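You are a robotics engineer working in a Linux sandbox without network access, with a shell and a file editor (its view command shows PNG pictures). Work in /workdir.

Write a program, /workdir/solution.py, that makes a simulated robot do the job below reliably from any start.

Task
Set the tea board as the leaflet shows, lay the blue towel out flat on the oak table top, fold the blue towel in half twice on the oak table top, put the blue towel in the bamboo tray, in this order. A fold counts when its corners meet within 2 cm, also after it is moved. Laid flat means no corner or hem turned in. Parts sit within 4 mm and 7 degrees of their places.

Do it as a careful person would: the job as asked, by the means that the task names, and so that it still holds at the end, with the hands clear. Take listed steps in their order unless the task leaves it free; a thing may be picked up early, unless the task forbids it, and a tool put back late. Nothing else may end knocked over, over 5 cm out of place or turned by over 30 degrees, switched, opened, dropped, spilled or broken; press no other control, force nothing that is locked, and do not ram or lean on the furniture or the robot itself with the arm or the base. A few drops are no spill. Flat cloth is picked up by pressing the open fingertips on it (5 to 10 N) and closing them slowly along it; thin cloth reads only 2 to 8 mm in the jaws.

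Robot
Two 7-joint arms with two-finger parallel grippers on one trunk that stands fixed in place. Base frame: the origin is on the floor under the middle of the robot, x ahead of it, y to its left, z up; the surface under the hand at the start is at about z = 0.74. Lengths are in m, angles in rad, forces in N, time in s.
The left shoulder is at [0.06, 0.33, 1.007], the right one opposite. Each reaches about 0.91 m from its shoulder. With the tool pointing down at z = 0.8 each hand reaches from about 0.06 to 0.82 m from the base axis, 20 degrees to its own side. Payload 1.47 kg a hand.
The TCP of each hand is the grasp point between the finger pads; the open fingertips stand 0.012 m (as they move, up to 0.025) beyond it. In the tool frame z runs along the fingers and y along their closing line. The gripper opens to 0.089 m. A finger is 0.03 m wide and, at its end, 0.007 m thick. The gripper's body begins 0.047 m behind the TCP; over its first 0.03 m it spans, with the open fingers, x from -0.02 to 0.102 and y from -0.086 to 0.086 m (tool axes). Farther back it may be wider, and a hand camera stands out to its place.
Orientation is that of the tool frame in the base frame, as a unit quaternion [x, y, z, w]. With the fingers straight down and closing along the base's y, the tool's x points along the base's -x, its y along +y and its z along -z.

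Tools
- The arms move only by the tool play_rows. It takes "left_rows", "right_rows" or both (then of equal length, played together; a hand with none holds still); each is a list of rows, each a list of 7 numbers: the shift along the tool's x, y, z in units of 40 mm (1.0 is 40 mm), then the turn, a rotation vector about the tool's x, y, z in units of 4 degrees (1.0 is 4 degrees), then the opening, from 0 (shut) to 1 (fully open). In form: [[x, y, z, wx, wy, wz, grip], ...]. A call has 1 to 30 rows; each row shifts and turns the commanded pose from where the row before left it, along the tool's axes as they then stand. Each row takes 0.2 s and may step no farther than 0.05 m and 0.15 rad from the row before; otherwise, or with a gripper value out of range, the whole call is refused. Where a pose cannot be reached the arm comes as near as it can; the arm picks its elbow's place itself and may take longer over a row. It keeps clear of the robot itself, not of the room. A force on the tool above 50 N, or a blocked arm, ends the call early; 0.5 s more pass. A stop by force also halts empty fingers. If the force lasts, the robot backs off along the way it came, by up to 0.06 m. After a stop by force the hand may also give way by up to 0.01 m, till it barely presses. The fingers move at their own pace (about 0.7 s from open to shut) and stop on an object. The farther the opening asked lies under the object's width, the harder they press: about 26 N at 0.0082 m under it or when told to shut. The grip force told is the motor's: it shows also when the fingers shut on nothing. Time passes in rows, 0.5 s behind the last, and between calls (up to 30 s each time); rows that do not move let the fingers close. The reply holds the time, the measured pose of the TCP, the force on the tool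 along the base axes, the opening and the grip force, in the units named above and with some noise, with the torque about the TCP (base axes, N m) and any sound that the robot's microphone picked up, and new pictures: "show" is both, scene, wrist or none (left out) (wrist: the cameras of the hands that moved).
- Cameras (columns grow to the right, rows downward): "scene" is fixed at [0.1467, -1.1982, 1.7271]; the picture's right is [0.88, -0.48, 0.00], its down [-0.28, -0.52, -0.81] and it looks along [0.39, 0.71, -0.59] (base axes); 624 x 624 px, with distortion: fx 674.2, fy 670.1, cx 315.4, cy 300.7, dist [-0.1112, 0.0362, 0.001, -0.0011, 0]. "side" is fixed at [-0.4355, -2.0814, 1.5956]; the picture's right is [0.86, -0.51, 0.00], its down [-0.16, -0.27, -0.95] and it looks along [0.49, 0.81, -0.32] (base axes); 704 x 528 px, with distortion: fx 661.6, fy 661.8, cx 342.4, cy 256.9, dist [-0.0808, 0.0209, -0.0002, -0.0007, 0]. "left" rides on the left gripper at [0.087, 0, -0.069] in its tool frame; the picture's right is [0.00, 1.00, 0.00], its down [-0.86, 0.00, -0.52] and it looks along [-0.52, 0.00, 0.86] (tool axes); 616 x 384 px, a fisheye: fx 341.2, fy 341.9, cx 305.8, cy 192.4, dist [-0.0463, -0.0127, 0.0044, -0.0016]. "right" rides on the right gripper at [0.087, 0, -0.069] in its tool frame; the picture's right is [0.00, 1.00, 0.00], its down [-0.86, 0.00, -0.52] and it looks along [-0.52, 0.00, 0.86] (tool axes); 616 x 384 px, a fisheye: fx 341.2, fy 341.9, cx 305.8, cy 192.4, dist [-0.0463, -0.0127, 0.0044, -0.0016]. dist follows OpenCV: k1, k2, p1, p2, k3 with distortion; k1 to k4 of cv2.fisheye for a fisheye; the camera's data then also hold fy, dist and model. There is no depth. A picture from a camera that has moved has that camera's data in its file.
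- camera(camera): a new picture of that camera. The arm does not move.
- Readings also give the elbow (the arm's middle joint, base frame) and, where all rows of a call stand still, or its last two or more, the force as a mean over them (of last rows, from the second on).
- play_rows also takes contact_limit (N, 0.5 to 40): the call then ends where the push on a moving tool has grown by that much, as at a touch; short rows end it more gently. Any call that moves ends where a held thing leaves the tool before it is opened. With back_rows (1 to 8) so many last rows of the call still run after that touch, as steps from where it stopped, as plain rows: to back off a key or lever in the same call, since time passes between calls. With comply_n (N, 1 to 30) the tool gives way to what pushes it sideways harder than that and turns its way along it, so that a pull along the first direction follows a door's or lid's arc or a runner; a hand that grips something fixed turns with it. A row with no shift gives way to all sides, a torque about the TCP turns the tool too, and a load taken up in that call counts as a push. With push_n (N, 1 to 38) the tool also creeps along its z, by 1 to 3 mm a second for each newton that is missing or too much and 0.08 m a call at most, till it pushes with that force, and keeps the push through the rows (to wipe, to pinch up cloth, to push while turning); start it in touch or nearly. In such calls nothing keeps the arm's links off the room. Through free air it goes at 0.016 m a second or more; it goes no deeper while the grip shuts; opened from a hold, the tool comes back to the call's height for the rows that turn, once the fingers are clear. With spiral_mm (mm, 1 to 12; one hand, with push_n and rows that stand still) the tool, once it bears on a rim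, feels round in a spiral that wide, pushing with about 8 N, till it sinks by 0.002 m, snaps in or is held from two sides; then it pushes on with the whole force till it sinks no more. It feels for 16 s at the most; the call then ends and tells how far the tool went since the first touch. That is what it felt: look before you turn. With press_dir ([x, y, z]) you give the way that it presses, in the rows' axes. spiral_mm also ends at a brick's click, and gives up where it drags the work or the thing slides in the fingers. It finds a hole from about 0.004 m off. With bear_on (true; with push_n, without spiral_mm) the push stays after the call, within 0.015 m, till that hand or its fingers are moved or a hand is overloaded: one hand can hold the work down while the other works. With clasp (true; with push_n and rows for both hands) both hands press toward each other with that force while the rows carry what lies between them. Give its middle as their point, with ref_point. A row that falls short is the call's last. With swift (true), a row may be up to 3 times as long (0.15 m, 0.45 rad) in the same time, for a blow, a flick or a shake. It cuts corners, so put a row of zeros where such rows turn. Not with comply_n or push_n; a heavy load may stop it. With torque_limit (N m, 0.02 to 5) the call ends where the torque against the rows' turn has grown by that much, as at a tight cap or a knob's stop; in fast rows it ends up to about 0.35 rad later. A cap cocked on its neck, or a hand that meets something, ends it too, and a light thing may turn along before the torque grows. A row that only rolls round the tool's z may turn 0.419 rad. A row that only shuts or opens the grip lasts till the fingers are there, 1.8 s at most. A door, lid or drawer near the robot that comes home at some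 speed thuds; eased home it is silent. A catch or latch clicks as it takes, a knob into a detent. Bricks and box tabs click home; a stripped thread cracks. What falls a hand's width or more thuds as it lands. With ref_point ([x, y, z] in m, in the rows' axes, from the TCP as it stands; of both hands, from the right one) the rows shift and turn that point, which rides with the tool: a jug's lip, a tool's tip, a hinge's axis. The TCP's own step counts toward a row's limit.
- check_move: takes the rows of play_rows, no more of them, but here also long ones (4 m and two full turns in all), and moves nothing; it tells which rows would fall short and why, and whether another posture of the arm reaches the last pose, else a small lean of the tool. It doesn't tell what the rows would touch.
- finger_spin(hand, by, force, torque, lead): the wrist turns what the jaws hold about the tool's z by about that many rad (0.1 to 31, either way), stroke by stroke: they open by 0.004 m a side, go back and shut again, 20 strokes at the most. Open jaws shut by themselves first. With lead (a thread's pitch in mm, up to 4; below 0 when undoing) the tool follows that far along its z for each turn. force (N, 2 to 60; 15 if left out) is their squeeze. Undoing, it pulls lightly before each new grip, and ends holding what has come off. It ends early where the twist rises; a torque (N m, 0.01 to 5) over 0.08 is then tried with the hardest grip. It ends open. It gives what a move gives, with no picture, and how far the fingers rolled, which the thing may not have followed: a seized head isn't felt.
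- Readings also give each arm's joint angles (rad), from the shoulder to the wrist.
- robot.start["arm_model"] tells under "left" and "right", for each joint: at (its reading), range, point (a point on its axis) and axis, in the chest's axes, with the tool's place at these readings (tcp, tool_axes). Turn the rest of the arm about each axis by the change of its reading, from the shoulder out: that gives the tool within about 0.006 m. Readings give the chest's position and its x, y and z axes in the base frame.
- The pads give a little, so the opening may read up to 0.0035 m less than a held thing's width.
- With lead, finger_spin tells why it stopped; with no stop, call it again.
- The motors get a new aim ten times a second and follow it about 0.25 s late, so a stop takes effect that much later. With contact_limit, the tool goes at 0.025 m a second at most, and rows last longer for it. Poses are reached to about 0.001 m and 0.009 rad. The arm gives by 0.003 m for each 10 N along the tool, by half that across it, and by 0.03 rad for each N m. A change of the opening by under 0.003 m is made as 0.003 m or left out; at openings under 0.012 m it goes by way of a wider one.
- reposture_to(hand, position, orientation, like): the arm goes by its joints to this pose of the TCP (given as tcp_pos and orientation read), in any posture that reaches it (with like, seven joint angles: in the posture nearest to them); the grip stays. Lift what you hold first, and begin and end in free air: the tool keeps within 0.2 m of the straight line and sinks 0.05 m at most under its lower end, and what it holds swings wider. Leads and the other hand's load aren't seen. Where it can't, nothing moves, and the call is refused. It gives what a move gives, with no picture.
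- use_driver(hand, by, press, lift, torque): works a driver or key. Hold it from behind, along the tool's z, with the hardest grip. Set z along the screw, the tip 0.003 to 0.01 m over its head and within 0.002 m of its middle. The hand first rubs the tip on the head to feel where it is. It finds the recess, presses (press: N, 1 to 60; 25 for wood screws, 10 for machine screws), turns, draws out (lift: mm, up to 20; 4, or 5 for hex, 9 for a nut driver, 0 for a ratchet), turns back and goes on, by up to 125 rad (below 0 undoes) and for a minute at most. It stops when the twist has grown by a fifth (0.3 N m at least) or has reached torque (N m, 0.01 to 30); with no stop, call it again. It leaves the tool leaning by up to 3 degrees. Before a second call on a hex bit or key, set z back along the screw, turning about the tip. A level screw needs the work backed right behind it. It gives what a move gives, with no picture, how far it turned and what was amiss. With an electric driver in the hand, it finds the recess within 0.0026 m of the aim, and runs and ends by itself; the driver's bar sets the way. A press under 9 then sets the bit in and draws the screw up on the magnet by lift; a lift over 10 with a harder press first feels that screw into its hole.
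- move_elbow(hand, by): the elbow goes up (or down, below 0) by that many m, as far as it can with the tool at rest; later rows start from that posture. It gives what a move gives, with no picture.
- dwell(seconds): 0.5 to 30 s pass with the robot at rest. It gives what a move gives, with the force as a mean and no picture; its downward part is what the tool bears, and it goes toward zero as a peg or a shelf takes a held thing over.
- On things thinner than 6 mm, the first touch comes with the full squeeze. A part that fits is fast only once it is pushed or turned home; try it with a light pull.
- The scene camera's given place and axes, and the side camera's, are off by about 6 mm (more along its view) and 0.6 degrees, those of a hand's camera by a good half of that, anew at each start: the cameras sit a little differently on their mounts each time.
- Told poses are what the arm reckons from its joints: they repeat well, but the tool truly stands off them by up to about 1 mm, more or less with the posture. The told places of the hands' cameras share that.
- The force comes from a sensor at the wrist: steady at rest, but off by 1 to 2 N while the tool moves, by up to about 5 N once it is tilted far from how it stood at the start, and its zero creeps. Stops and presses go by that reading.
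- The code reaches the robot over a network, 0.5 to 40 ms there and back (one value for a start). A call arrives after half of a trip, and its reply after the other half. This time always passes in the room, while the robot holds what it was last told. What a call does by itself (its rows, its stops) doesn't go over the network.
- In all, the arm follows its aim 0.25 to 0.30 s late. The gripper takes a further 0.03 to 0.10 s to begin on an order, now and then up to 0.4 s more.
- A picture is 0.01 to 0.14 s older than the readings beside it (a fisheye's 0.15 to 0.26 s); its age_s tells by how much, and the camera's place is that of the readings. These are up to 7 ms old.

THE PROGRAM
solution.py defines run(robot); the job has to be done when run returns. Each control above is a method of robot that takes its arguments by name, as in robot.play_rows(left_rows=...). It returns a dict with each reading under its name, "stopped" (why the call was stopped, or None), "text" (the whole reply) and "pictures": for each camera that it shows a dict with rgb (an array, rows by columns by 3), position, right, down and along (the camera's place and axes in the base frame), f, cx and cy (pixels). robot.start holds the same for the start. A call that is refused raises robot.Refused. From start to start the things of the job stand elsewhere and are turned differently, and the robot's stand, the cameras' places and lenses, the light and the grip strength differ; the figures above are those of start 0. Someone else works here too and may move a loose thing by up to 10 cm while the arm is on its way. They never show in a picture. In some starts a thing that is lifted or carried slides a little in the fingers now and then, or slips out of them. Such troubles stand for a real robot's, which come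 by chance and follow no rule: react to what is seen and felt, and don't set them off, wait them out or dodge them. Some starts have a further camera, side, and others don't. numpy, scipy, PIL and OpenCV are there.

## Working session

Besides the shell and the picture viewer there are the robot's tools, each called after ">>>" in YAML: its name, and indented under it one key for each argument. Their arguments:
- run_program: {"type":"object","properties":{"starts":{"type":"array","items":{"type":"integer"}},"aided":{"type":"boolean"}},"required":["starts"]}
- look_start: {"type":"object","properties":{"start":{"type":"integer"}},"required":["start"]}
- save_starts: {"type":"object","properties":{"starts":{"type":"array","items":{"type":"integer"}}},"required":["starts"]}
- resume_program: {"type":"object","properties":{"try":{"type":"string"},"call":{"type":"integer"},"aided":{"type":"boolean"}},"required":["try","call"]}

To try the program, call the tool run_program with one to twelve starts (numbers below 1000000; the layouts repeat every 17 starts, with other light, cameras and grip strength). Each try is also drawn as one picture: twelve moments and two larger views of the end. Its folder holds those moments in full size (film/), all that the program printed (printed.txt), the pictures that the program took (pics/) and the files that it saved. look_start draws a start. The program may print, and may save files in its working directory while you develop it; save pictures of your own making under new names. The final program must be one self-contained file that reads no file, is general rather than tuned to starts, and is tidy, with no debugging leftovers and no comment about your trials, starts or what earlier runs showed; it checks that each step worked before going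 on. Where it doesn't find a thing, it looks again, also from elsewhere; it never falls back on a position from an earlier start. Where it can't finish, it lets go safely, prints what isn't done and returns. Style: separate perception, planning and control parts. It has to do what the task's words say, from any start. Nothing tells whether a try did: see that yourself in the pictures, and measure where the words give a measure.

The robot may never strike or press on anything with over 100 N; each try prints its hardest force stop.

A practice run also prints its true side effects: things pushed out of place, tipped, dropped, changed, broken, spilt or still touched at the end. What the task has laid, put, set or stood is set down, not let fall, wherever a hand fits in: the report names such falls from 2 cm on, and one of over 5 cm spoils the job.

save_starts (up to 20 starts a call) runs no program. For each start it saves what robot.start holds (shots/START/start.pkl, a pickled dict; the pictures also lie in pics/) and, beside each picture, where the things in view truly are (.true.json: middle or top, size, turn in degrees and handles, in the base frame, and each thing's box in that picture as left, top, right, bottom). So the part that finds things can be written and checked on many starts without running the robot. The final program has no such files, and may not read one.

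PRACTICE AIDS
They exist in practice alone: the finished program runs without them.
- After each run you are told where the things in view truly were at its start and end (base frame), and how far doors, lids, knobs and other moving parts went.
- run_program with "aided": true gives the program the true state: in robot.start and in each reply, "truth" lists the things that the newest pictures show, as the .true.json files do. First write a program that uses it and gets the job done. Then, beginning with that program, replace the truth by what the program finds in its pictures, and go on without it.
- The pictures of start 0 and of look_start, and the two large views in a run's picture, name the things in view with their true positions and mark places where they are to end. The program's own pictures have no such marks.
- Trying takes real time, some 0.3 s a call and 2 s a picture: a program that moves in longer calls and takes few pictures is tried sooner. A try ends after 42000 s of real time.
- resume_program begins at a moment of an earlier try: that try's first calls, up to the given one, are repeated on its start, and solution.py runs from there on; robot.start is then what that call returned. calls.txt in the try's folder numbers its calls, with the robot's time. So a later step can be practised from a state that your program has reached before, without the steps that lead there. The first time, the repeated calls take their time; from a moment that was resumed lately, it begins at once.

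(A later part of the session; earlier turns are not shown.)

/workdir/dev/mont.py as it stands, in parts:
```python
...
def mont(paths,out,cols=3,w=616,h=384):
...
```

View /tmp/a.png

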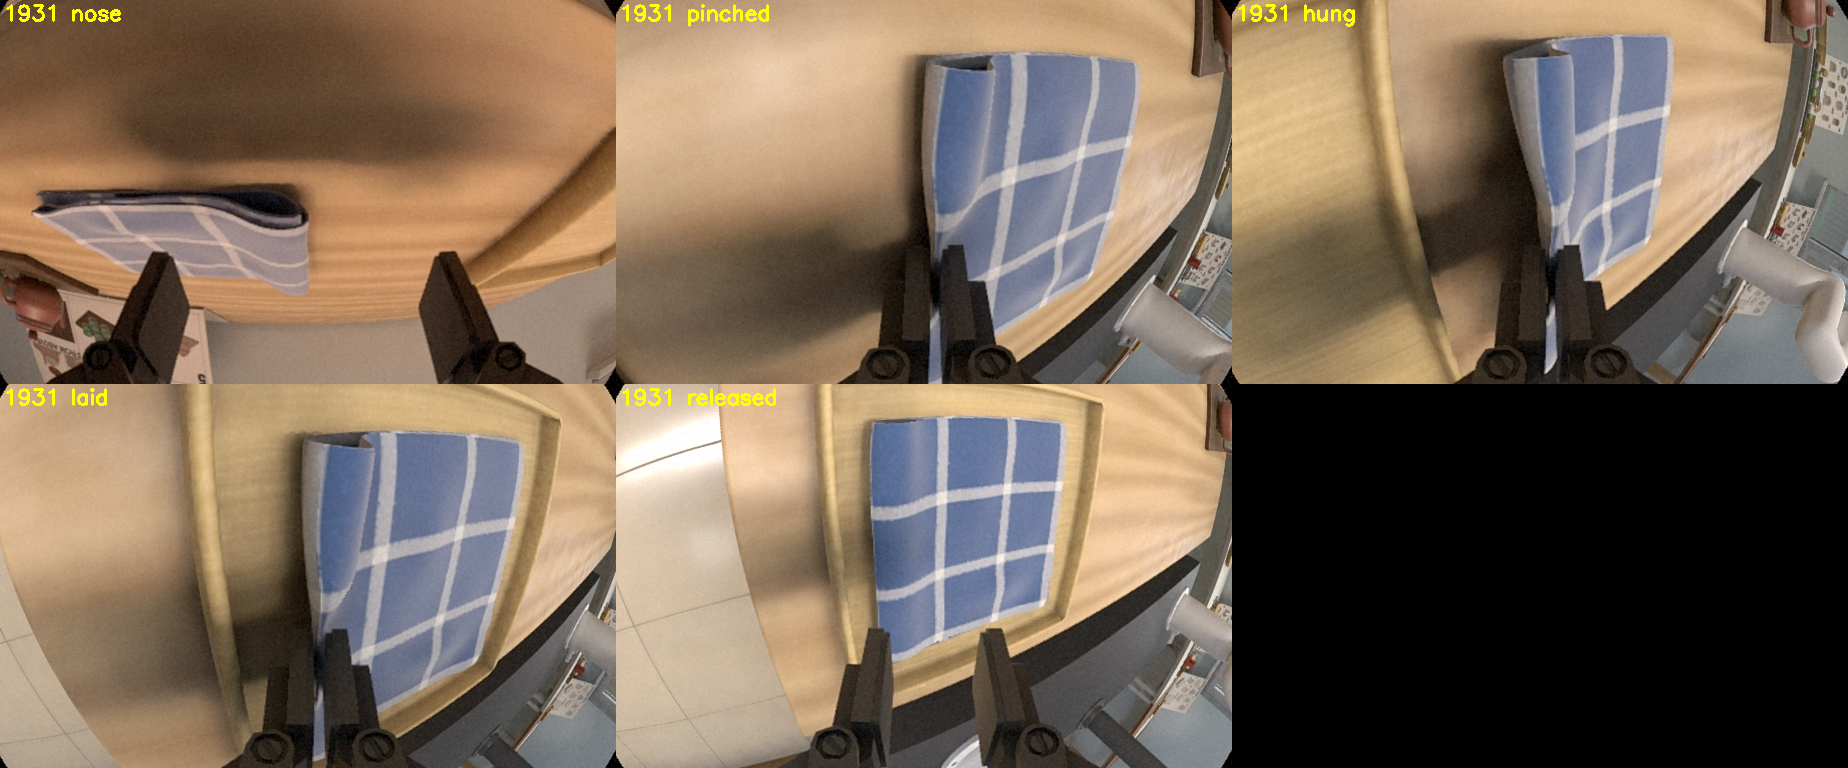

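```bash
cd /workdir; grep -n "scoop \|FOLD1" runs/039_start*/log.txt | sed 's/runs.039_start//; s/log.txt://' | sed 's/open .*\[\[/[[/; s/Flip(foot.*far/far/; s/, sway.*//' | cut -c1-190; python3 - <<'E'
import cv2, sys, numpy as np, re
sys.path.insert(0,'/workdir/dev'); from mont import mont
ims=[]
for s in (1893,1912,1969,1931,1855,2028):
    r='/workdir/runs/039_start%d/'%s; L=open(r+'trace.txt').read().split('\n')
    i=[k for k,l in enumerate(L) if ' camera ' in l and 'come_to_scoop' in l][0]
    pics=[l.split()[2] for l in L[i:] if ' camera ' in l][:2]
    for p in pics:
        im=(255*(cv2.imread(r+p)/255.)**0.75).astype(np.uint8); cv2.putText(im,str(s),(3,20),0,.7,(0,255,255),2); ims.append(im)
mont(ims,'/tmp/a.png',4,480,300)
E
```

```text
1836/77:FOLD1 True 26.3 call 183 misfit 10.4 [[0.414, -0.094, 0.753], [0.437, -0.102, 0.743], [0.437, 0.175, 0.773], [0.459, 0.179, 0.78]]
1836/79:    come_to_scoop True far=0.26189091260149233, over=np.float64(0.02331813433266048)
1836/80:    scoop True {'left': 0.0028} call 191
1836/81:   SNAP 2scoop pics/225_left.png 0.0028 [[0.414, -0.094, 0.753], [0.437, -0.102, 0.743], [0.436, 0.166, 0.775], [0.459, 0.167, 0.776]]
1836/181:FOLD1 True 5.8 call 362 misfit 10.2 [[0.426, 0.182, 0.759], [0.423, -0.105, 0.745], [0.419, -0.108, 0.745], [0.43, 0.179, 0.762]]
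1836/183:    come_to_scoop True far=0.26770663306529374, over=np.float64(0.023532534177443696)
1836/184:    scoop True {'left': 0.0028} call 372
1836/185:   SNAP 2scoop pics/420_left.png 0.0028 [[0.428, 0.176, 0.77], [0.423, -0.105, 0.745], [0.419, -0.108, 0.745], [0.435, 0.171, 0.772]]
1855/137:FOLD1 True 9.2 call 305 misfit 10.4 [[0.276, 0.23, 0.767], [0.276, -0.057, 0.745], [0.272, -0.06, 0.746], [0.282, 0.23, 0.774]]
1855/139:    come_to_scoop True far=0.2687675673506356, over=np.float64(0.022218089157299243)
1855/140:    scoop True {'left': 0.0025} call 315
1855/141:   SNAP 2scoop pics/360_left.png 0.0025 [[0.279, 0.217, 0.779], [0.276, -0.057, 0.745], [0.272, -0.06, 0.746], [0.283, 0.216, 0.781]]
1893/101:FOLD1 True 6.3 call 230 misfit 8.1 [[0.327, 0.277, 0.776], [0.327, -0.004, 0.741], [0.325, -0.01, 0.741], [0.325, 0.275, 0.776]]
1893/103:    come_to_scoop True far=0.27043902779802453, over=np.float64(0.02051913745928304)
1893/104:    scoop False {'left': 0.0019} call 239
1893/105:   SNAP 2scoop pics/279_left.png 0.0019 [[0.329, 0.259, 0.774], [0.327, -0.004, 0.741], [0.325, -0.01, 0.741], [0.327, 0.255, 0.775]]
1893/186:FOLD1 True 36.7 call 372 misfit 9.6 [[0.327, 0.279, 0.774], [0.326, -0.006, 0.75], [0.33, -0.008, 0.741], [0.352, 0.256, 0.76]]
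1893/188:    come_to_scoop True far=0.2669447428959821, over=np.float64(0.023965174967923403)
1893/189:    scoop True {'left': 0.0028} call 381
1893/190:   SNAP 2scoop pics/431_left.png 0.0028 [[0.327, 0.28, 0.774], [0.326, -0.006, 0.75], [0.33, -0.008, 0.741], [0.35, 0.255, 0.76]]
1912/76:FOLD1 False 269.1 call 185 misfit inf [[0.407, -0.07, 0.741], [0.44, -0.048, 0.746], [0.35, 0.13, 0.741], [0.633, 0.076, 0.741]]
1912/147:FOLD1 True 12.2 call 306 misfit 11.8 [[0.319, 0.181, 0.771], [0.316, 0.172, 0.771], [0.324, -0.11, 0.747], [0.316, -0.103, 0.741]]
1912/149:    come_to_scoop True far=0.2701768222842406, over=np.float64(0.022009294713664727)
1912/150:    scoop False {'left': 0.002} call 314
1912/151:   SNAP 2scoop pics/359_left.png 0.002 [[0.319, 0.161, 0.778], [0.32, 0.153, 0.771], [0.324, -0.11, 0.747], [0.316, -0.103, 0.741]]
1931/110:FOLD1 True 3.3 call 257 misfit 6.9 [[0.328, 0.275, 0.768], [0.328, -0.006, 0.742], [0.327, -0.009, 0.743], [0.327, 0.276, 0.769]]
1931/112:    come_to_scoop True far=0.2691172149752059, over=np.float64(0.019323073333253796)
1931/113:    scoop True {'left': 0.0028} call 266
1931/114:   SNAP 2scoop pics/308_left.png 0.0028 [[0.33, 0.269, 0.772], [0.328, -0.006, 0.742], [0.327, -0.009, 0.743], [0.331, 0.27, 0.774]]
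1931/194:FOLD1 False 16.7 call 409 misfit 12.9 [[0.331, -0.012, 0.743], [0.328, 0.263, 0.773], [0.327, 0.257, 0.78], [0.328, -0.002, 0.756]]
1931/247:FOLD1 False 7.3 call 497 misfit 18.3 [[0.331, -0.006, 0.742], [0.328, 0.259, 0.774], [0.33, 0.257, 0.774], [0.33, -0.01, 0.748]]
1950/90:FOLD1 True 12.4 call 209 misfit 9.6 [[0.331, -0.011, 0.741], [0.322, -0.008, 0.749], [0.333, 0.277, 0.774], [0.33, 0.274, 0.766]]
1950/92:    come_to_scoop True far=0.268322705607399, over=np.float64(0.022819500496010593)
1950/93:    scoop True {'left': 0.0027} call 218
1950/94:   SNAP 2scoop pics/257_left.png 0.0027 [[0.331, -0.011, 0.741], [0.322, -0.008, 0.749], [0.329, 0.273, 0.78], [0.331, 0.27, 0.774]]
1950/198:FOLD1 True 18.4 call 394 misfit 10.1 [[0.326, -0.005, 0.758], [0.335, 0.269, 0.78], [0.331, 0.27, 0.781], [0.331, -0.01, 0.741]]
1950/200:    come_to_scoop True far=0.26794557842010613, over=np.float64(0.020019028218572064)
1950/201:    scoop True {'left': 0.0024} call 403
1950/202:   SNAP 2scoop pics/454_left.png 0.0024 [[0.325, -0.005, 0.758], [0.345, 0.271, 0.779], [0.334, 0.269, 0.778], [0.331, -0.01, 0.741]]
1969/85:FOLD1 True 7.2 call 198 misfit 9.9 [[0.328, 0.275, 0.767], [0.33, -0.006, 0.741], [0.324, -0.01, 0.741], [0.331, 0.275, 0.769]]
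1969/87:    come_to_scoop True far=0.2675912406133952, over=np.float64(0.019246707925656782)
1969/88:    scoop False {'left': 0.0015} call 208
1969/89:   SNAP 2scoop pics/245_left.png 0.0015 [[0.33, 0.266, 0.772], [0.33, -0.006, 0.741], [0.324, -0.01, 0.741], [0.341, 0.269, 0.776]]
1969/195:FOLD1 True 5.9 call 396 misfit 8.1 [[0.331, 0.274, 0.769], [0.327, -0.009, 0.745], [0.322, -0.012, 0.746], [0.336, 0.274, 0.77]]
1969/197:    come_to_scoop True far=0.26968252468987114, over=np.float64(0.018461630810204605)
1969/198:    scoop True {'left': 0.0024} call 405
1969/199:   SNAP 2scoop pics/456_left.png 0.0024 [[0.334, 0.263, 0.777], [0.327, -0.009, 0.745], [0.322, -0.012, 0.746], [0.339, 0.264, 0.782]]
1988/96:FOLD1 True 35.7 call 211 misfit 8.1 [[0.376, 0.228, 0.767], [0.373, -0.059, 0.742], [0.379, -0.048, 0.741], [0.41, 0.234, 0.758]]
1988/98:    come_to_scoop True far=0.26860435384115555, over=np.float64(0.02026540900821853)
1988/99:    scoop True {'left': 0.0026} call 220
1988/100:   SNAP 2scoop pics/260_left.png 0.0026 [[0.376, 0.213, 0.777], [0.373, -0.059, 0.742], [0.379, -0.048, 0.741], [0.407, 0.223, 0.779]]
1988/181:FOLD1 False 33.6 call 349 misfit 13.4 [[0.359, 0.222, 0.764], [0.376, -0.061, 0.751], [0.374, -0.05, 0.751], [0.389, 0.237, 0.763]]
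2009/140:FOLD1 True 35.7 call 310 misfit 8.8 [[0.295, 0.378, 0.77], [0.295, 0.093, 0.749], [0.325, 0.091, 0.741], [0.329, 0.372, 0.761]]
2009/142:    come_to_scoop False far=0.2700649396630455, over=np.float64(0.019177198208417578)
2009/144:    come_to_scoop True far=0.2696935543169089, over=np.float64(0.01867396287068012)
2009/145:    scoop True {'left': 0.0027} call 322
2009/146:   SNAP 2scoop pics/369_left.png 0.0027 [[0.298, 0.373, 0.779], [0.295, 0.093, 0.749], [0.325, 0.091, 0.741], [0.33, 0.372, 0.762]]
2028/97:FOLD1 True 31.8 call 223 misfit 11.1 [[0.33, 0.322, 0.762], [0.3, 0.047, 0.75], [0.304, 0.042, 0.759], [0.299, 0.328, 0.766]]
2028/99:    come_to_scoop True far=0.2676739532000717, over=np.float64(0.01791505438845702)
2028/100:    scoop True {'left': 0.0036} call 232
2028/101:   SNAP 2scoop pics/272_left.png 0.0036 [[0.328, 0.319, 0.777], [0.3, 0.047, 0.75], [0.304, 0.042, 0.759], [0.302, 0.329, 0.776]]
```

View /tmp/a.png

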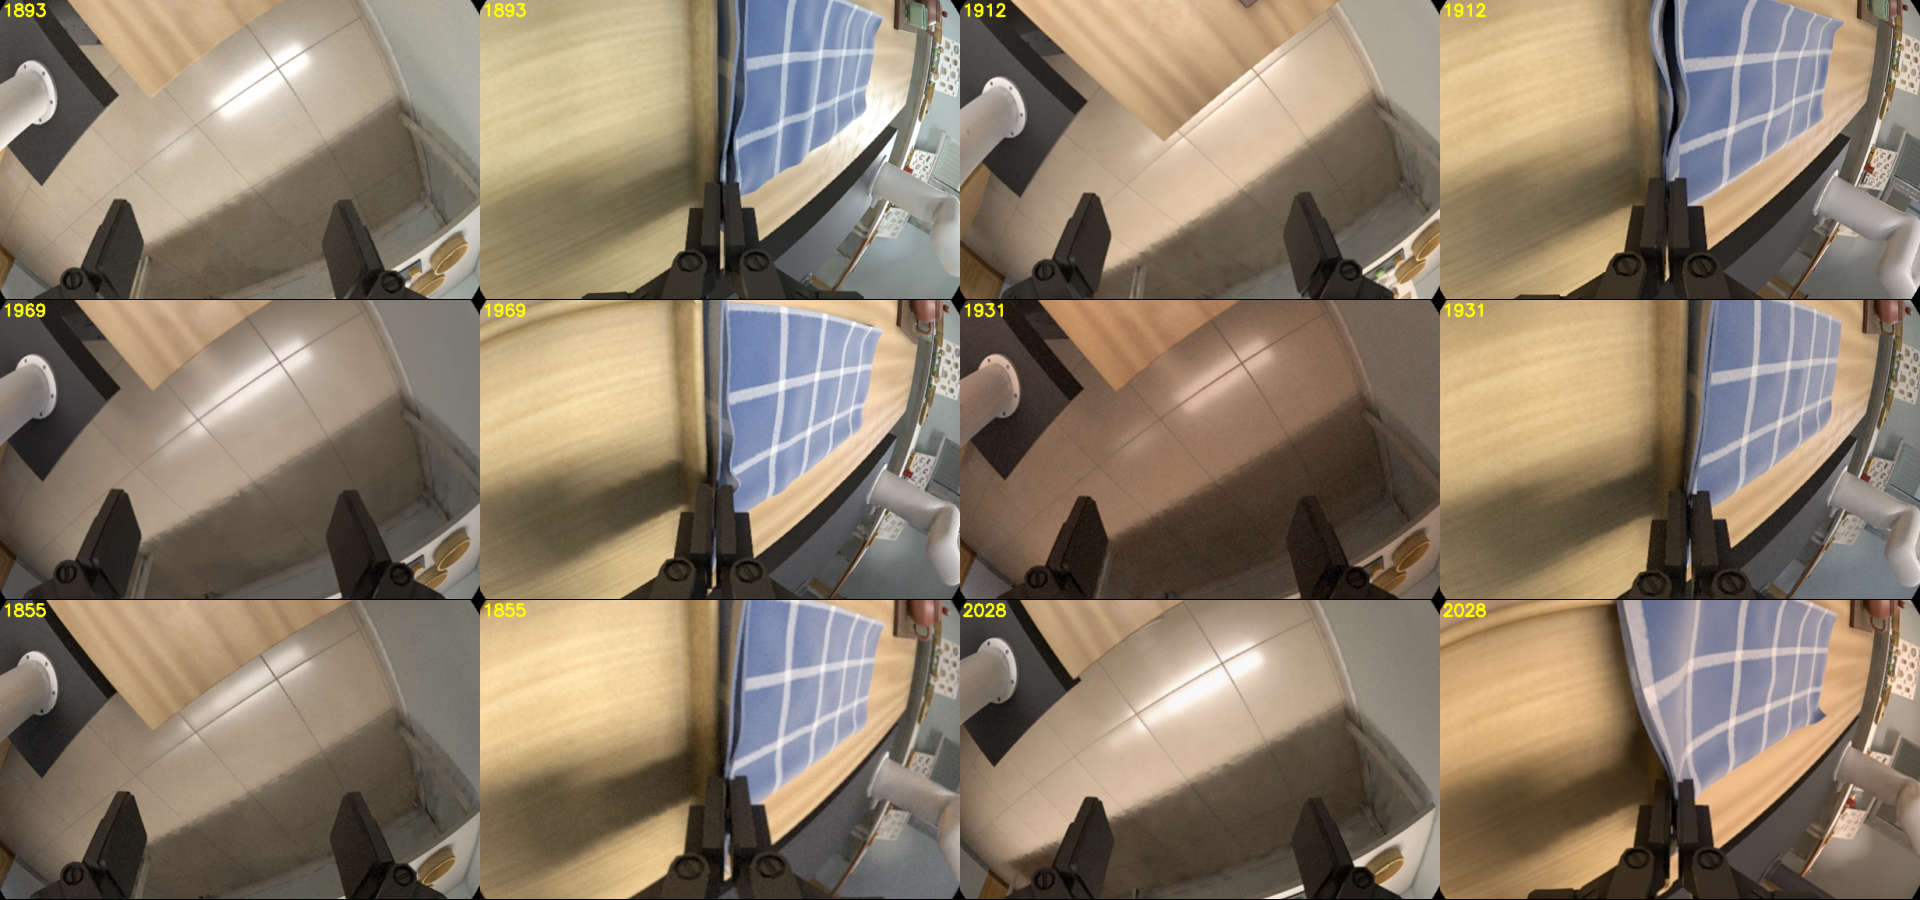

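```bash
cd /workdir && cp -r parts old/parts_039 && grep -n "OVER = " old/parts_038/44_cloth_plan.py; grep -n "\.z = \|station.z" parts/70_tea.py | head; cat parts/00_head.py; sed -n 1,25p parts/40_plan.py; sed -n 57,86p parts/40_plan.py; cat parts/20_view.py; cat dev/mock.py | head -70
```

```text
372:    OVER = 0.03             # how far the towel's end lies past the wall
33:        place = at(self.LOOKOUTS[index], self.station.z)
41:            found = [find_board(view, self.station.z, MAP_LOW, MAP_HIGH) for view in views[-2:] if index > 0]
71:            self.station.table.add(views[index], self.station.z)
76:        self.towel = towel_points(views, self.station.z)
90:            for thing in find_parts(view, kind, self.station.z, MAP_LOW, MAP_HIGH, 6):
92:                    top = view.slide_to(thing.foot + kind.height * UP, self.station.z + BOARD_TOP + kind.height)
116:        found = here if here.quality > 0.45 else find_board(view, self.station.z, MAP_LOW, MAP_HIGH, rings)
133:        return np.vstack(things + [board_points(self.board), self.towel, self.station.table.backdrop(self.station.z)])
"""Set the tea board, then spread the towel, fold it twice and put it in the tray.

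The file has four parts: geometry, perception (pictures -> places), planning
(places -> poses) and control (poses -> motion), followed by the job itself.
Lengths are in metres, angles in radians, places in the robot's base frame.
"""
import itertools
import math
from dataclasses import dataclass, field, replace
from functools import partial

import cv2
import numpy as np
from scipy import ndimage, optimize
from scipy.spatial.transform import Rotation


# ---------------------------------------------------------------- planning: room for the hand

EASY_STRETCH, FULL_STRETCH = 0.6, 0.635


def body_points(thing):
    """Points on a part's outside."""
    kind, rim = thing.kind, spokes(20)
    if kind is POT:
        line = np.vstack([SPOUT_LINE + [0.004, 0.003], (HANDLE_LINE + [0.004, 0.003]) * [-1, 1]])
        levels = ((0.035, 0.012), (0.043, 0.025), (0.041, 0.042), (0.032, 0.064), (0.015, 0.064))
        extra = [at(line[:, :1] * heading(thing.spout), line[:, 1])]
    elif kind is LID:
        levels, extra = ((0.029, 0.009), (0.018, 0.015), (0.007, 0.032)), []
    else:
        levels = [(kind.radius, kind.height * share) for share in (0.4, 0.7, 1.0)] + [(0.012, kind.height)]
        extra = []
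    return thing.foot + np.vstack([at(rim * radius, z) for radius, z in levels] + extra)


def board_points(board):
    local = plane_grid(-BOARD_SIZE / 2, BOARD_SIZE / 2 + 0.001, 0.01295).reshape(-1, 2)
    rings = [board.point(seat + spokes(20) * outer, RING_TOP) for seat, _, outer in RINGS]
    return np.vstack([board.point(local)] + rings)


def wrist_allows(hand, pose):
    """Leaning uses up some of the last joint's range."""
    low, high = yaw_range(hand, pose.p)
    return low <= pose.yaw - norm(pose.lean) and pose.yaw + norm(pose.lean) <= high


def easy_posture(hand, pose, swing=0.0):
    """Rough joint angles for a pose, with the elbow up or swung outward, and no joint near its end."""
    bearing, stretch = angle_of(pose.p[:2] - SHOULDER[hand][:2]), arm_stretch(hand, pose)
    mirror = 1 if hand == "right" else -1
    return [mirror * bearing + 0.7 * swing, 3.6 * stretch - 1.5, -swing, 3.6 - 3.7 * stretch, -swing, 1.2,
            float(np.clip(mirror * (bearing - pose.yaw) - math.pi + 0.6 * swing, -2.9, 2.9))]


def arm_stretch(hand, pose):
    """How far the wrist is from the shoulder; the arm is straight at about 0.65."""
    along = pose.axes[:, 2]
    flange = pose.p - 0.247 * along - SHOULDER[hand]
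    return norm(flange - 0.076 * unit(flange - (flange @ along) * along))


def within_reach(hand, pose):
    """The pose, drawn in toward the shoulder if the arm would be too straight there."""
    for _ in range(3):
        pose = pose.shifted(at(unit(SHOULDER[hand][:2] - pose.p[:2]), 0.0) * max(0.0, arm_stretch(hand, pose) - FULL_STRETCH))
    return pose



# ---------------------------------------------------------------- perception: pictures

class View:
    """One picture of a hand camera, with its lens model and colours relative to the oak."""

    def __init__(self, picture, pose, opening, mount):
        self.told_axes, self.told_place = CAMERA_AXES @ pose.axes.T, pose.p + pose.axes @ CAMERA_IN_TOOL
        self.focal = np.array([picture["f"], picture.get("fy", picture["f"])])
        self.middle = np.array([picture["cx"], picture["cy"]])
        self.lens = np.array(picture["dist"], float)
        self.remount(mount)
        self.rgb = np.asarray(picture["rgb"], np.float32)
        self.clear = self._clear_of_fingers(opening)
        logs = np.log(cv2.GaussianBlur(self.rgb, (0, 0), 0.6) + 6)
        tones = np.dstack([logs[..., 1], logs[..., 0] - logs[..., 1], logs[..., 1] - logs[..., 2]])
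        self.tones = (tones - self._oak_tone(tones)).astype(np.float32)

    def remount(self, mount):
        """Corrects the told place by a shift and a turn along the camera's own axes."""
        self.place = self.told_place + mount[:3] @ self.told_axes
        self.axes = Rotation.from_rotvec(mount[3:]).as_matrix() @ self.told_axes

    def project(self, points):
        return self._through_lens((np.asarray(points, float) - self.place) @ self.axes.T)

    def sample(self, points, image=None):
        """The tones (lightness, red over green, green over blue) at points, and which are in view."""
        pixels = self.project(points).astype(np.float32)
        shape = pixels.shape[:-1]
        grid = pixels.reshape(-1, shape[-1] if shape else 1, 2)
        image = self.tones if image is None else image
        values = cv2.remap(image, grid, None, cv2.INTER_LINEAR, borderMode=cv2.BORDER_REPLICATE)
        seen = cv2.remap(self.clear, grid, None, cv2.INTER_NEAREST)
        return values.reshape(shape + image.shape[2:]), seen.reshape(shape) > 0

    def slide_to(self, points, z):
        """Moves points along their lines of sight to the height z."""
        rays = np.asarray(points, float) - self.place
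        return self.place + rays * ((z - self.place[2]) / rays[..., 2])[..., None]

    def _through_lens(self, q):
        r = np.maximum(np.hypot(q[..., 0], q[..., 1]), 1e-9)
        angle = np.minimum(np.arctan2(r, q[..., 2]), 1.4)
        bent = angle * np.polyval([*self.lens[3::-1], 1.0], angle * angle)
        return q[..., :2] * (bent / r)[..., None] * self.focal + self.middle

    def _clear_of_fingers(self, opening):
        height, width = self.rgb.shape[:2]
        clear = np.zeros((height, width), np.uint8)
        clear[2:-2, 2:-2] = 1
        rows, columns = np.mgrid[:height, :width]
        clear[np.hypot(columns - self.middle[0], rows - self.middle[1]) > 335] = 0
        tip = finger_reach(opening)
        for side in (-1, 1):
            for thick, low, high in ((0.009, tip + 0.002, tip - 0.03), (0.013, tip - 0.012, tip - 0.04),
                                     (0.03, tip - 0.032, tip - 0.07)):
                corners = np.array(list(itertools.product(
                    (-0.017, 0.018), side * (opening / 2 + np.array([-0.002, thick])), (low, high))))
                pixels = self._through_lens((corners - CAMERA_IN_TOOL) @ CAMERA_AXES.T)
                cv2.fillConvexPoly(clear, cv2.convexHull(np.round(pixels).astype(np.int32)), 0)
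        return clear

    def _oak_tone(self, tones):
        """The commonest strongly yellow-brown tone of the picture."""
        usable = tones[self.clear > 0][::7]
        warm = usable[(usable[:, 1] + usable[:, 2] > 0.3) & (usable[:, 2] > 0.5 * usable[:, 1])
                      & (usable[:, 1] > 0)]
        warm = warm if len(warm) > 100 else usable
        warm = warm[warm[:, 0] >= np.percentile(warm[:, 0], 30)]
        return np.median(warm[warm[:, 2] >= np.percentile(warm[:, 2], 30)], axis=0)

"""Kinematic stand-in for the robot with a drawn table; catches Python errors. usage: mock.py START [state]"""
import sys, os, pickle, json, shutil, numpy as np, cv2
from scipy.spatial.transform import Rotation
S = int(sys.argv[1]); d = f'/tmp/mock_start{S}'; shutil.rmtree(d, ignore_errors=True); os.makedirs(d + '/pics'); os.chdir(d)
G = {}; exec(compile(open('/workdir/solution.py').read(), 'solution.py', 'exec'), G)
sys.path.insert(0, '/workdir/dev')
import glob
truth = []
for f in glob.glob(f'/workdir/shots/{S}/pics/*.true.json'):
    for t in json.load(open(f))['things']:
        if not any(o['name'] == t['name'] and o.get('centre') == t.get('centre') for o in truth): truth.append(t)
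tw = [t for t in truth if t['name'] == 'blue towel'][0]; cx, cy, _ = [t for t in truth if t['name'] == 'oak table top'][0]['top']
SHAPES = [[(0, .18), (-.1, -.05), (0, -.18), (.03, 0)], [(0, .18), (-.1, -.05), (0, -.18), (.1, -.05)], [(-.146, .146), (-.146, -.146), (.146, -.146), (.146, .146)]]
LAYS = []
_lay = G['ClothHands'].lay_down
def lay_down(self, lay, speed):
    assert len(LAYS) < 8
    LAYS.append(lay); return _lay(self, lay, speed)
G['ClothHands'].lay_down = lay_down
class R:
    class Refused(Exception): pass
    def __init__(s):
        s.start = pickle.load(open(f'/workdir/shots/{S}/start.pkl', 'rb')); s.start['truth'] = truth; s.r = dict(s.start); s.n = 0; s.stage = -1; s.shut = False; s.next()
        s.r['stopped'] = None; s.r['text'] = ''
    def next(s):
        s.stage += 1 + (s.stage == 4); m = np.array([cx - .15, cy + .09])
        sq = np.array(SHAPES[2])
        if os.environ.get("STAGE") and s.stage == 0: s.stage = int(os.environ["STAGE"])
        if s.stage == 0: s.poly = m + np.array([(0, .12), (-.08, 0.04), (-.06, -.03), (0, -.08), (.06, -.03), (.08, .04)]); C = [m, m, m, s.poly[0]]
        elif s.stage == 1: s.poly = m + np.array([(0.0, .18), (-.1, -.08), (0, -.18), (.1, -.08)]) @ np.array([[.8, -.6], [.6, .8]]); C = [m, s.poly[2], m, s.poly[0]]
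        elif s.stage == 2: s.poly = m + sq * [0.7, 1]; C = [s.poly[0], s.poly[1], m, m]
        elif s.stage == 3: s.poly = (LAYS[-1].middle + G['turned'](sq, LAYS[-1].way)) if LAYS else m + sq; C = s.poly
        elif s.stage == 4: s.poly = LAYS[-1].middle + G['turned'](sq * [.5, 1], LAYS[-1].way); C = s.poly[[0, 1, 1, 0]]
        elif s.stage == 6: s.poly = LAYS[-1].middle + G['turned'](sq * .5 + [0, -.074], LAYS[-1].way); C = s.poly[[1] * 4]
        else: s.poly = np.array([cx - .185, cy + .35]) + sq * .5; C = s.poly[[1] * 4]
        tw['own_corners'] = [[*p, 0.741] for p in np.array(C).tolist()]; tw['lies_open'] = 1.0 if s.stage == 3 else 0.5
    def play_rows(s, left_rows=None, right_rows=None, **k):
        s.r = dict(s.r)
        assert not (left_rows and right_rows) or len(left_rows) == len(right_rows)
        was = s.shut
        for h, rows in (('left', left_rows), ('right', right_rows)):
            if not rows: continue
            assert 1 <= len(rows) <= 30
            p = np.array(s.r[h + '_tcp_pos']); M = Rotation.from_quat(s.r[h + '_orientation'])
            for r in rows:
                assert np.linalg.norm(r[:3]) * .04 <= .0501 and np.radians(np.linalg.norm(r[3:6]) * 4) <= .1501 and 0 <= r[6] <= 1, r
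                p = p + M.apply(np.array(r[:3]) * .04); M = M * Rotation.from_rotvec(np.radians(np.array(r[3:6]) * 4))
                assert p[2] > 0.75, p
            s.r[h + '_tcp_pos'] = np.round(p, 4).tolist(); s.r[h + '_orientation'] = M.as_quat().tolist(); s.r[h + '_opening'] = max(0.005, rows[-1][6] * .089); s.r[h + '_elbow'] = (G['SHOULDER'][h] + [0, 0, .3]).tolist()
            s.shut = rows[-1][6] == 0 and (s.shut or ('push_n' in k and rows[0][6] > 0) or (s.stage >= 4 and rows[0][6] > 0.3))
            st = G['arm_stretch'](h, G['Pose'].from_axes(p, M.as_matrix(), 0))
            if st > 0.64: print('STRETCH', h, p, st)
        if was and not s.shut and (LAYS or s.stage != 3): s.next()
        s.r['time'] += 0.5 + 0.2 * len(left_rows or right_rows)
        return s.r
    def reposture_to(s, hand, position, orientation, like=None):
        s.r = dict(s.r); s.r[hand + '_tcp_pos'] = position; s.r[hand + '_orientation'] = orientation; return s.r
    def move_elbow(s, **k): return s.r
    def dwell(s, **k): return s.r
    def check_move(s, **k): return {'text': 'every row is in reach'}
    def camera(s, camera):
        pic = dict(s.start['pictures'][camera]); pic['rgb'] = np.full((384, 616, 3), (180, 140, 90), np.uint8)
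        v = G['View'](pic, G['Pose'].from_axes(s.r[camera + '_tcp_pos'], Rotation.from_quat(s.r[camera + '_orientation']).as_matrix(), 0), 0.089, np.zeros(6))
        pts = np.vstack([np.linspace(a, b, 20) for a, b in zip(s.poly, np.roll(s.poly, -1, 0))])
        cv2.fillPoly(pic['rgb'], [np.round(v.project(G['at'](pts, .742))).astype(np.int32)], (50, 75, 130))
        s.n += 1; cv2.imwrite('pics/%03d_%s.png' % (s.n, camera), pic['rgb'][..., ::-1])
        return {'pictures': {camera: pic}, 'truth': truth}
def mock_tea(tea):
    b = [t for t in truth if t['name'] == 'tea board'][0]
    tea.board = B = G['Board'](G['at'](b['centre'][:2], 0.74), np.radians(b['yaw']))
```

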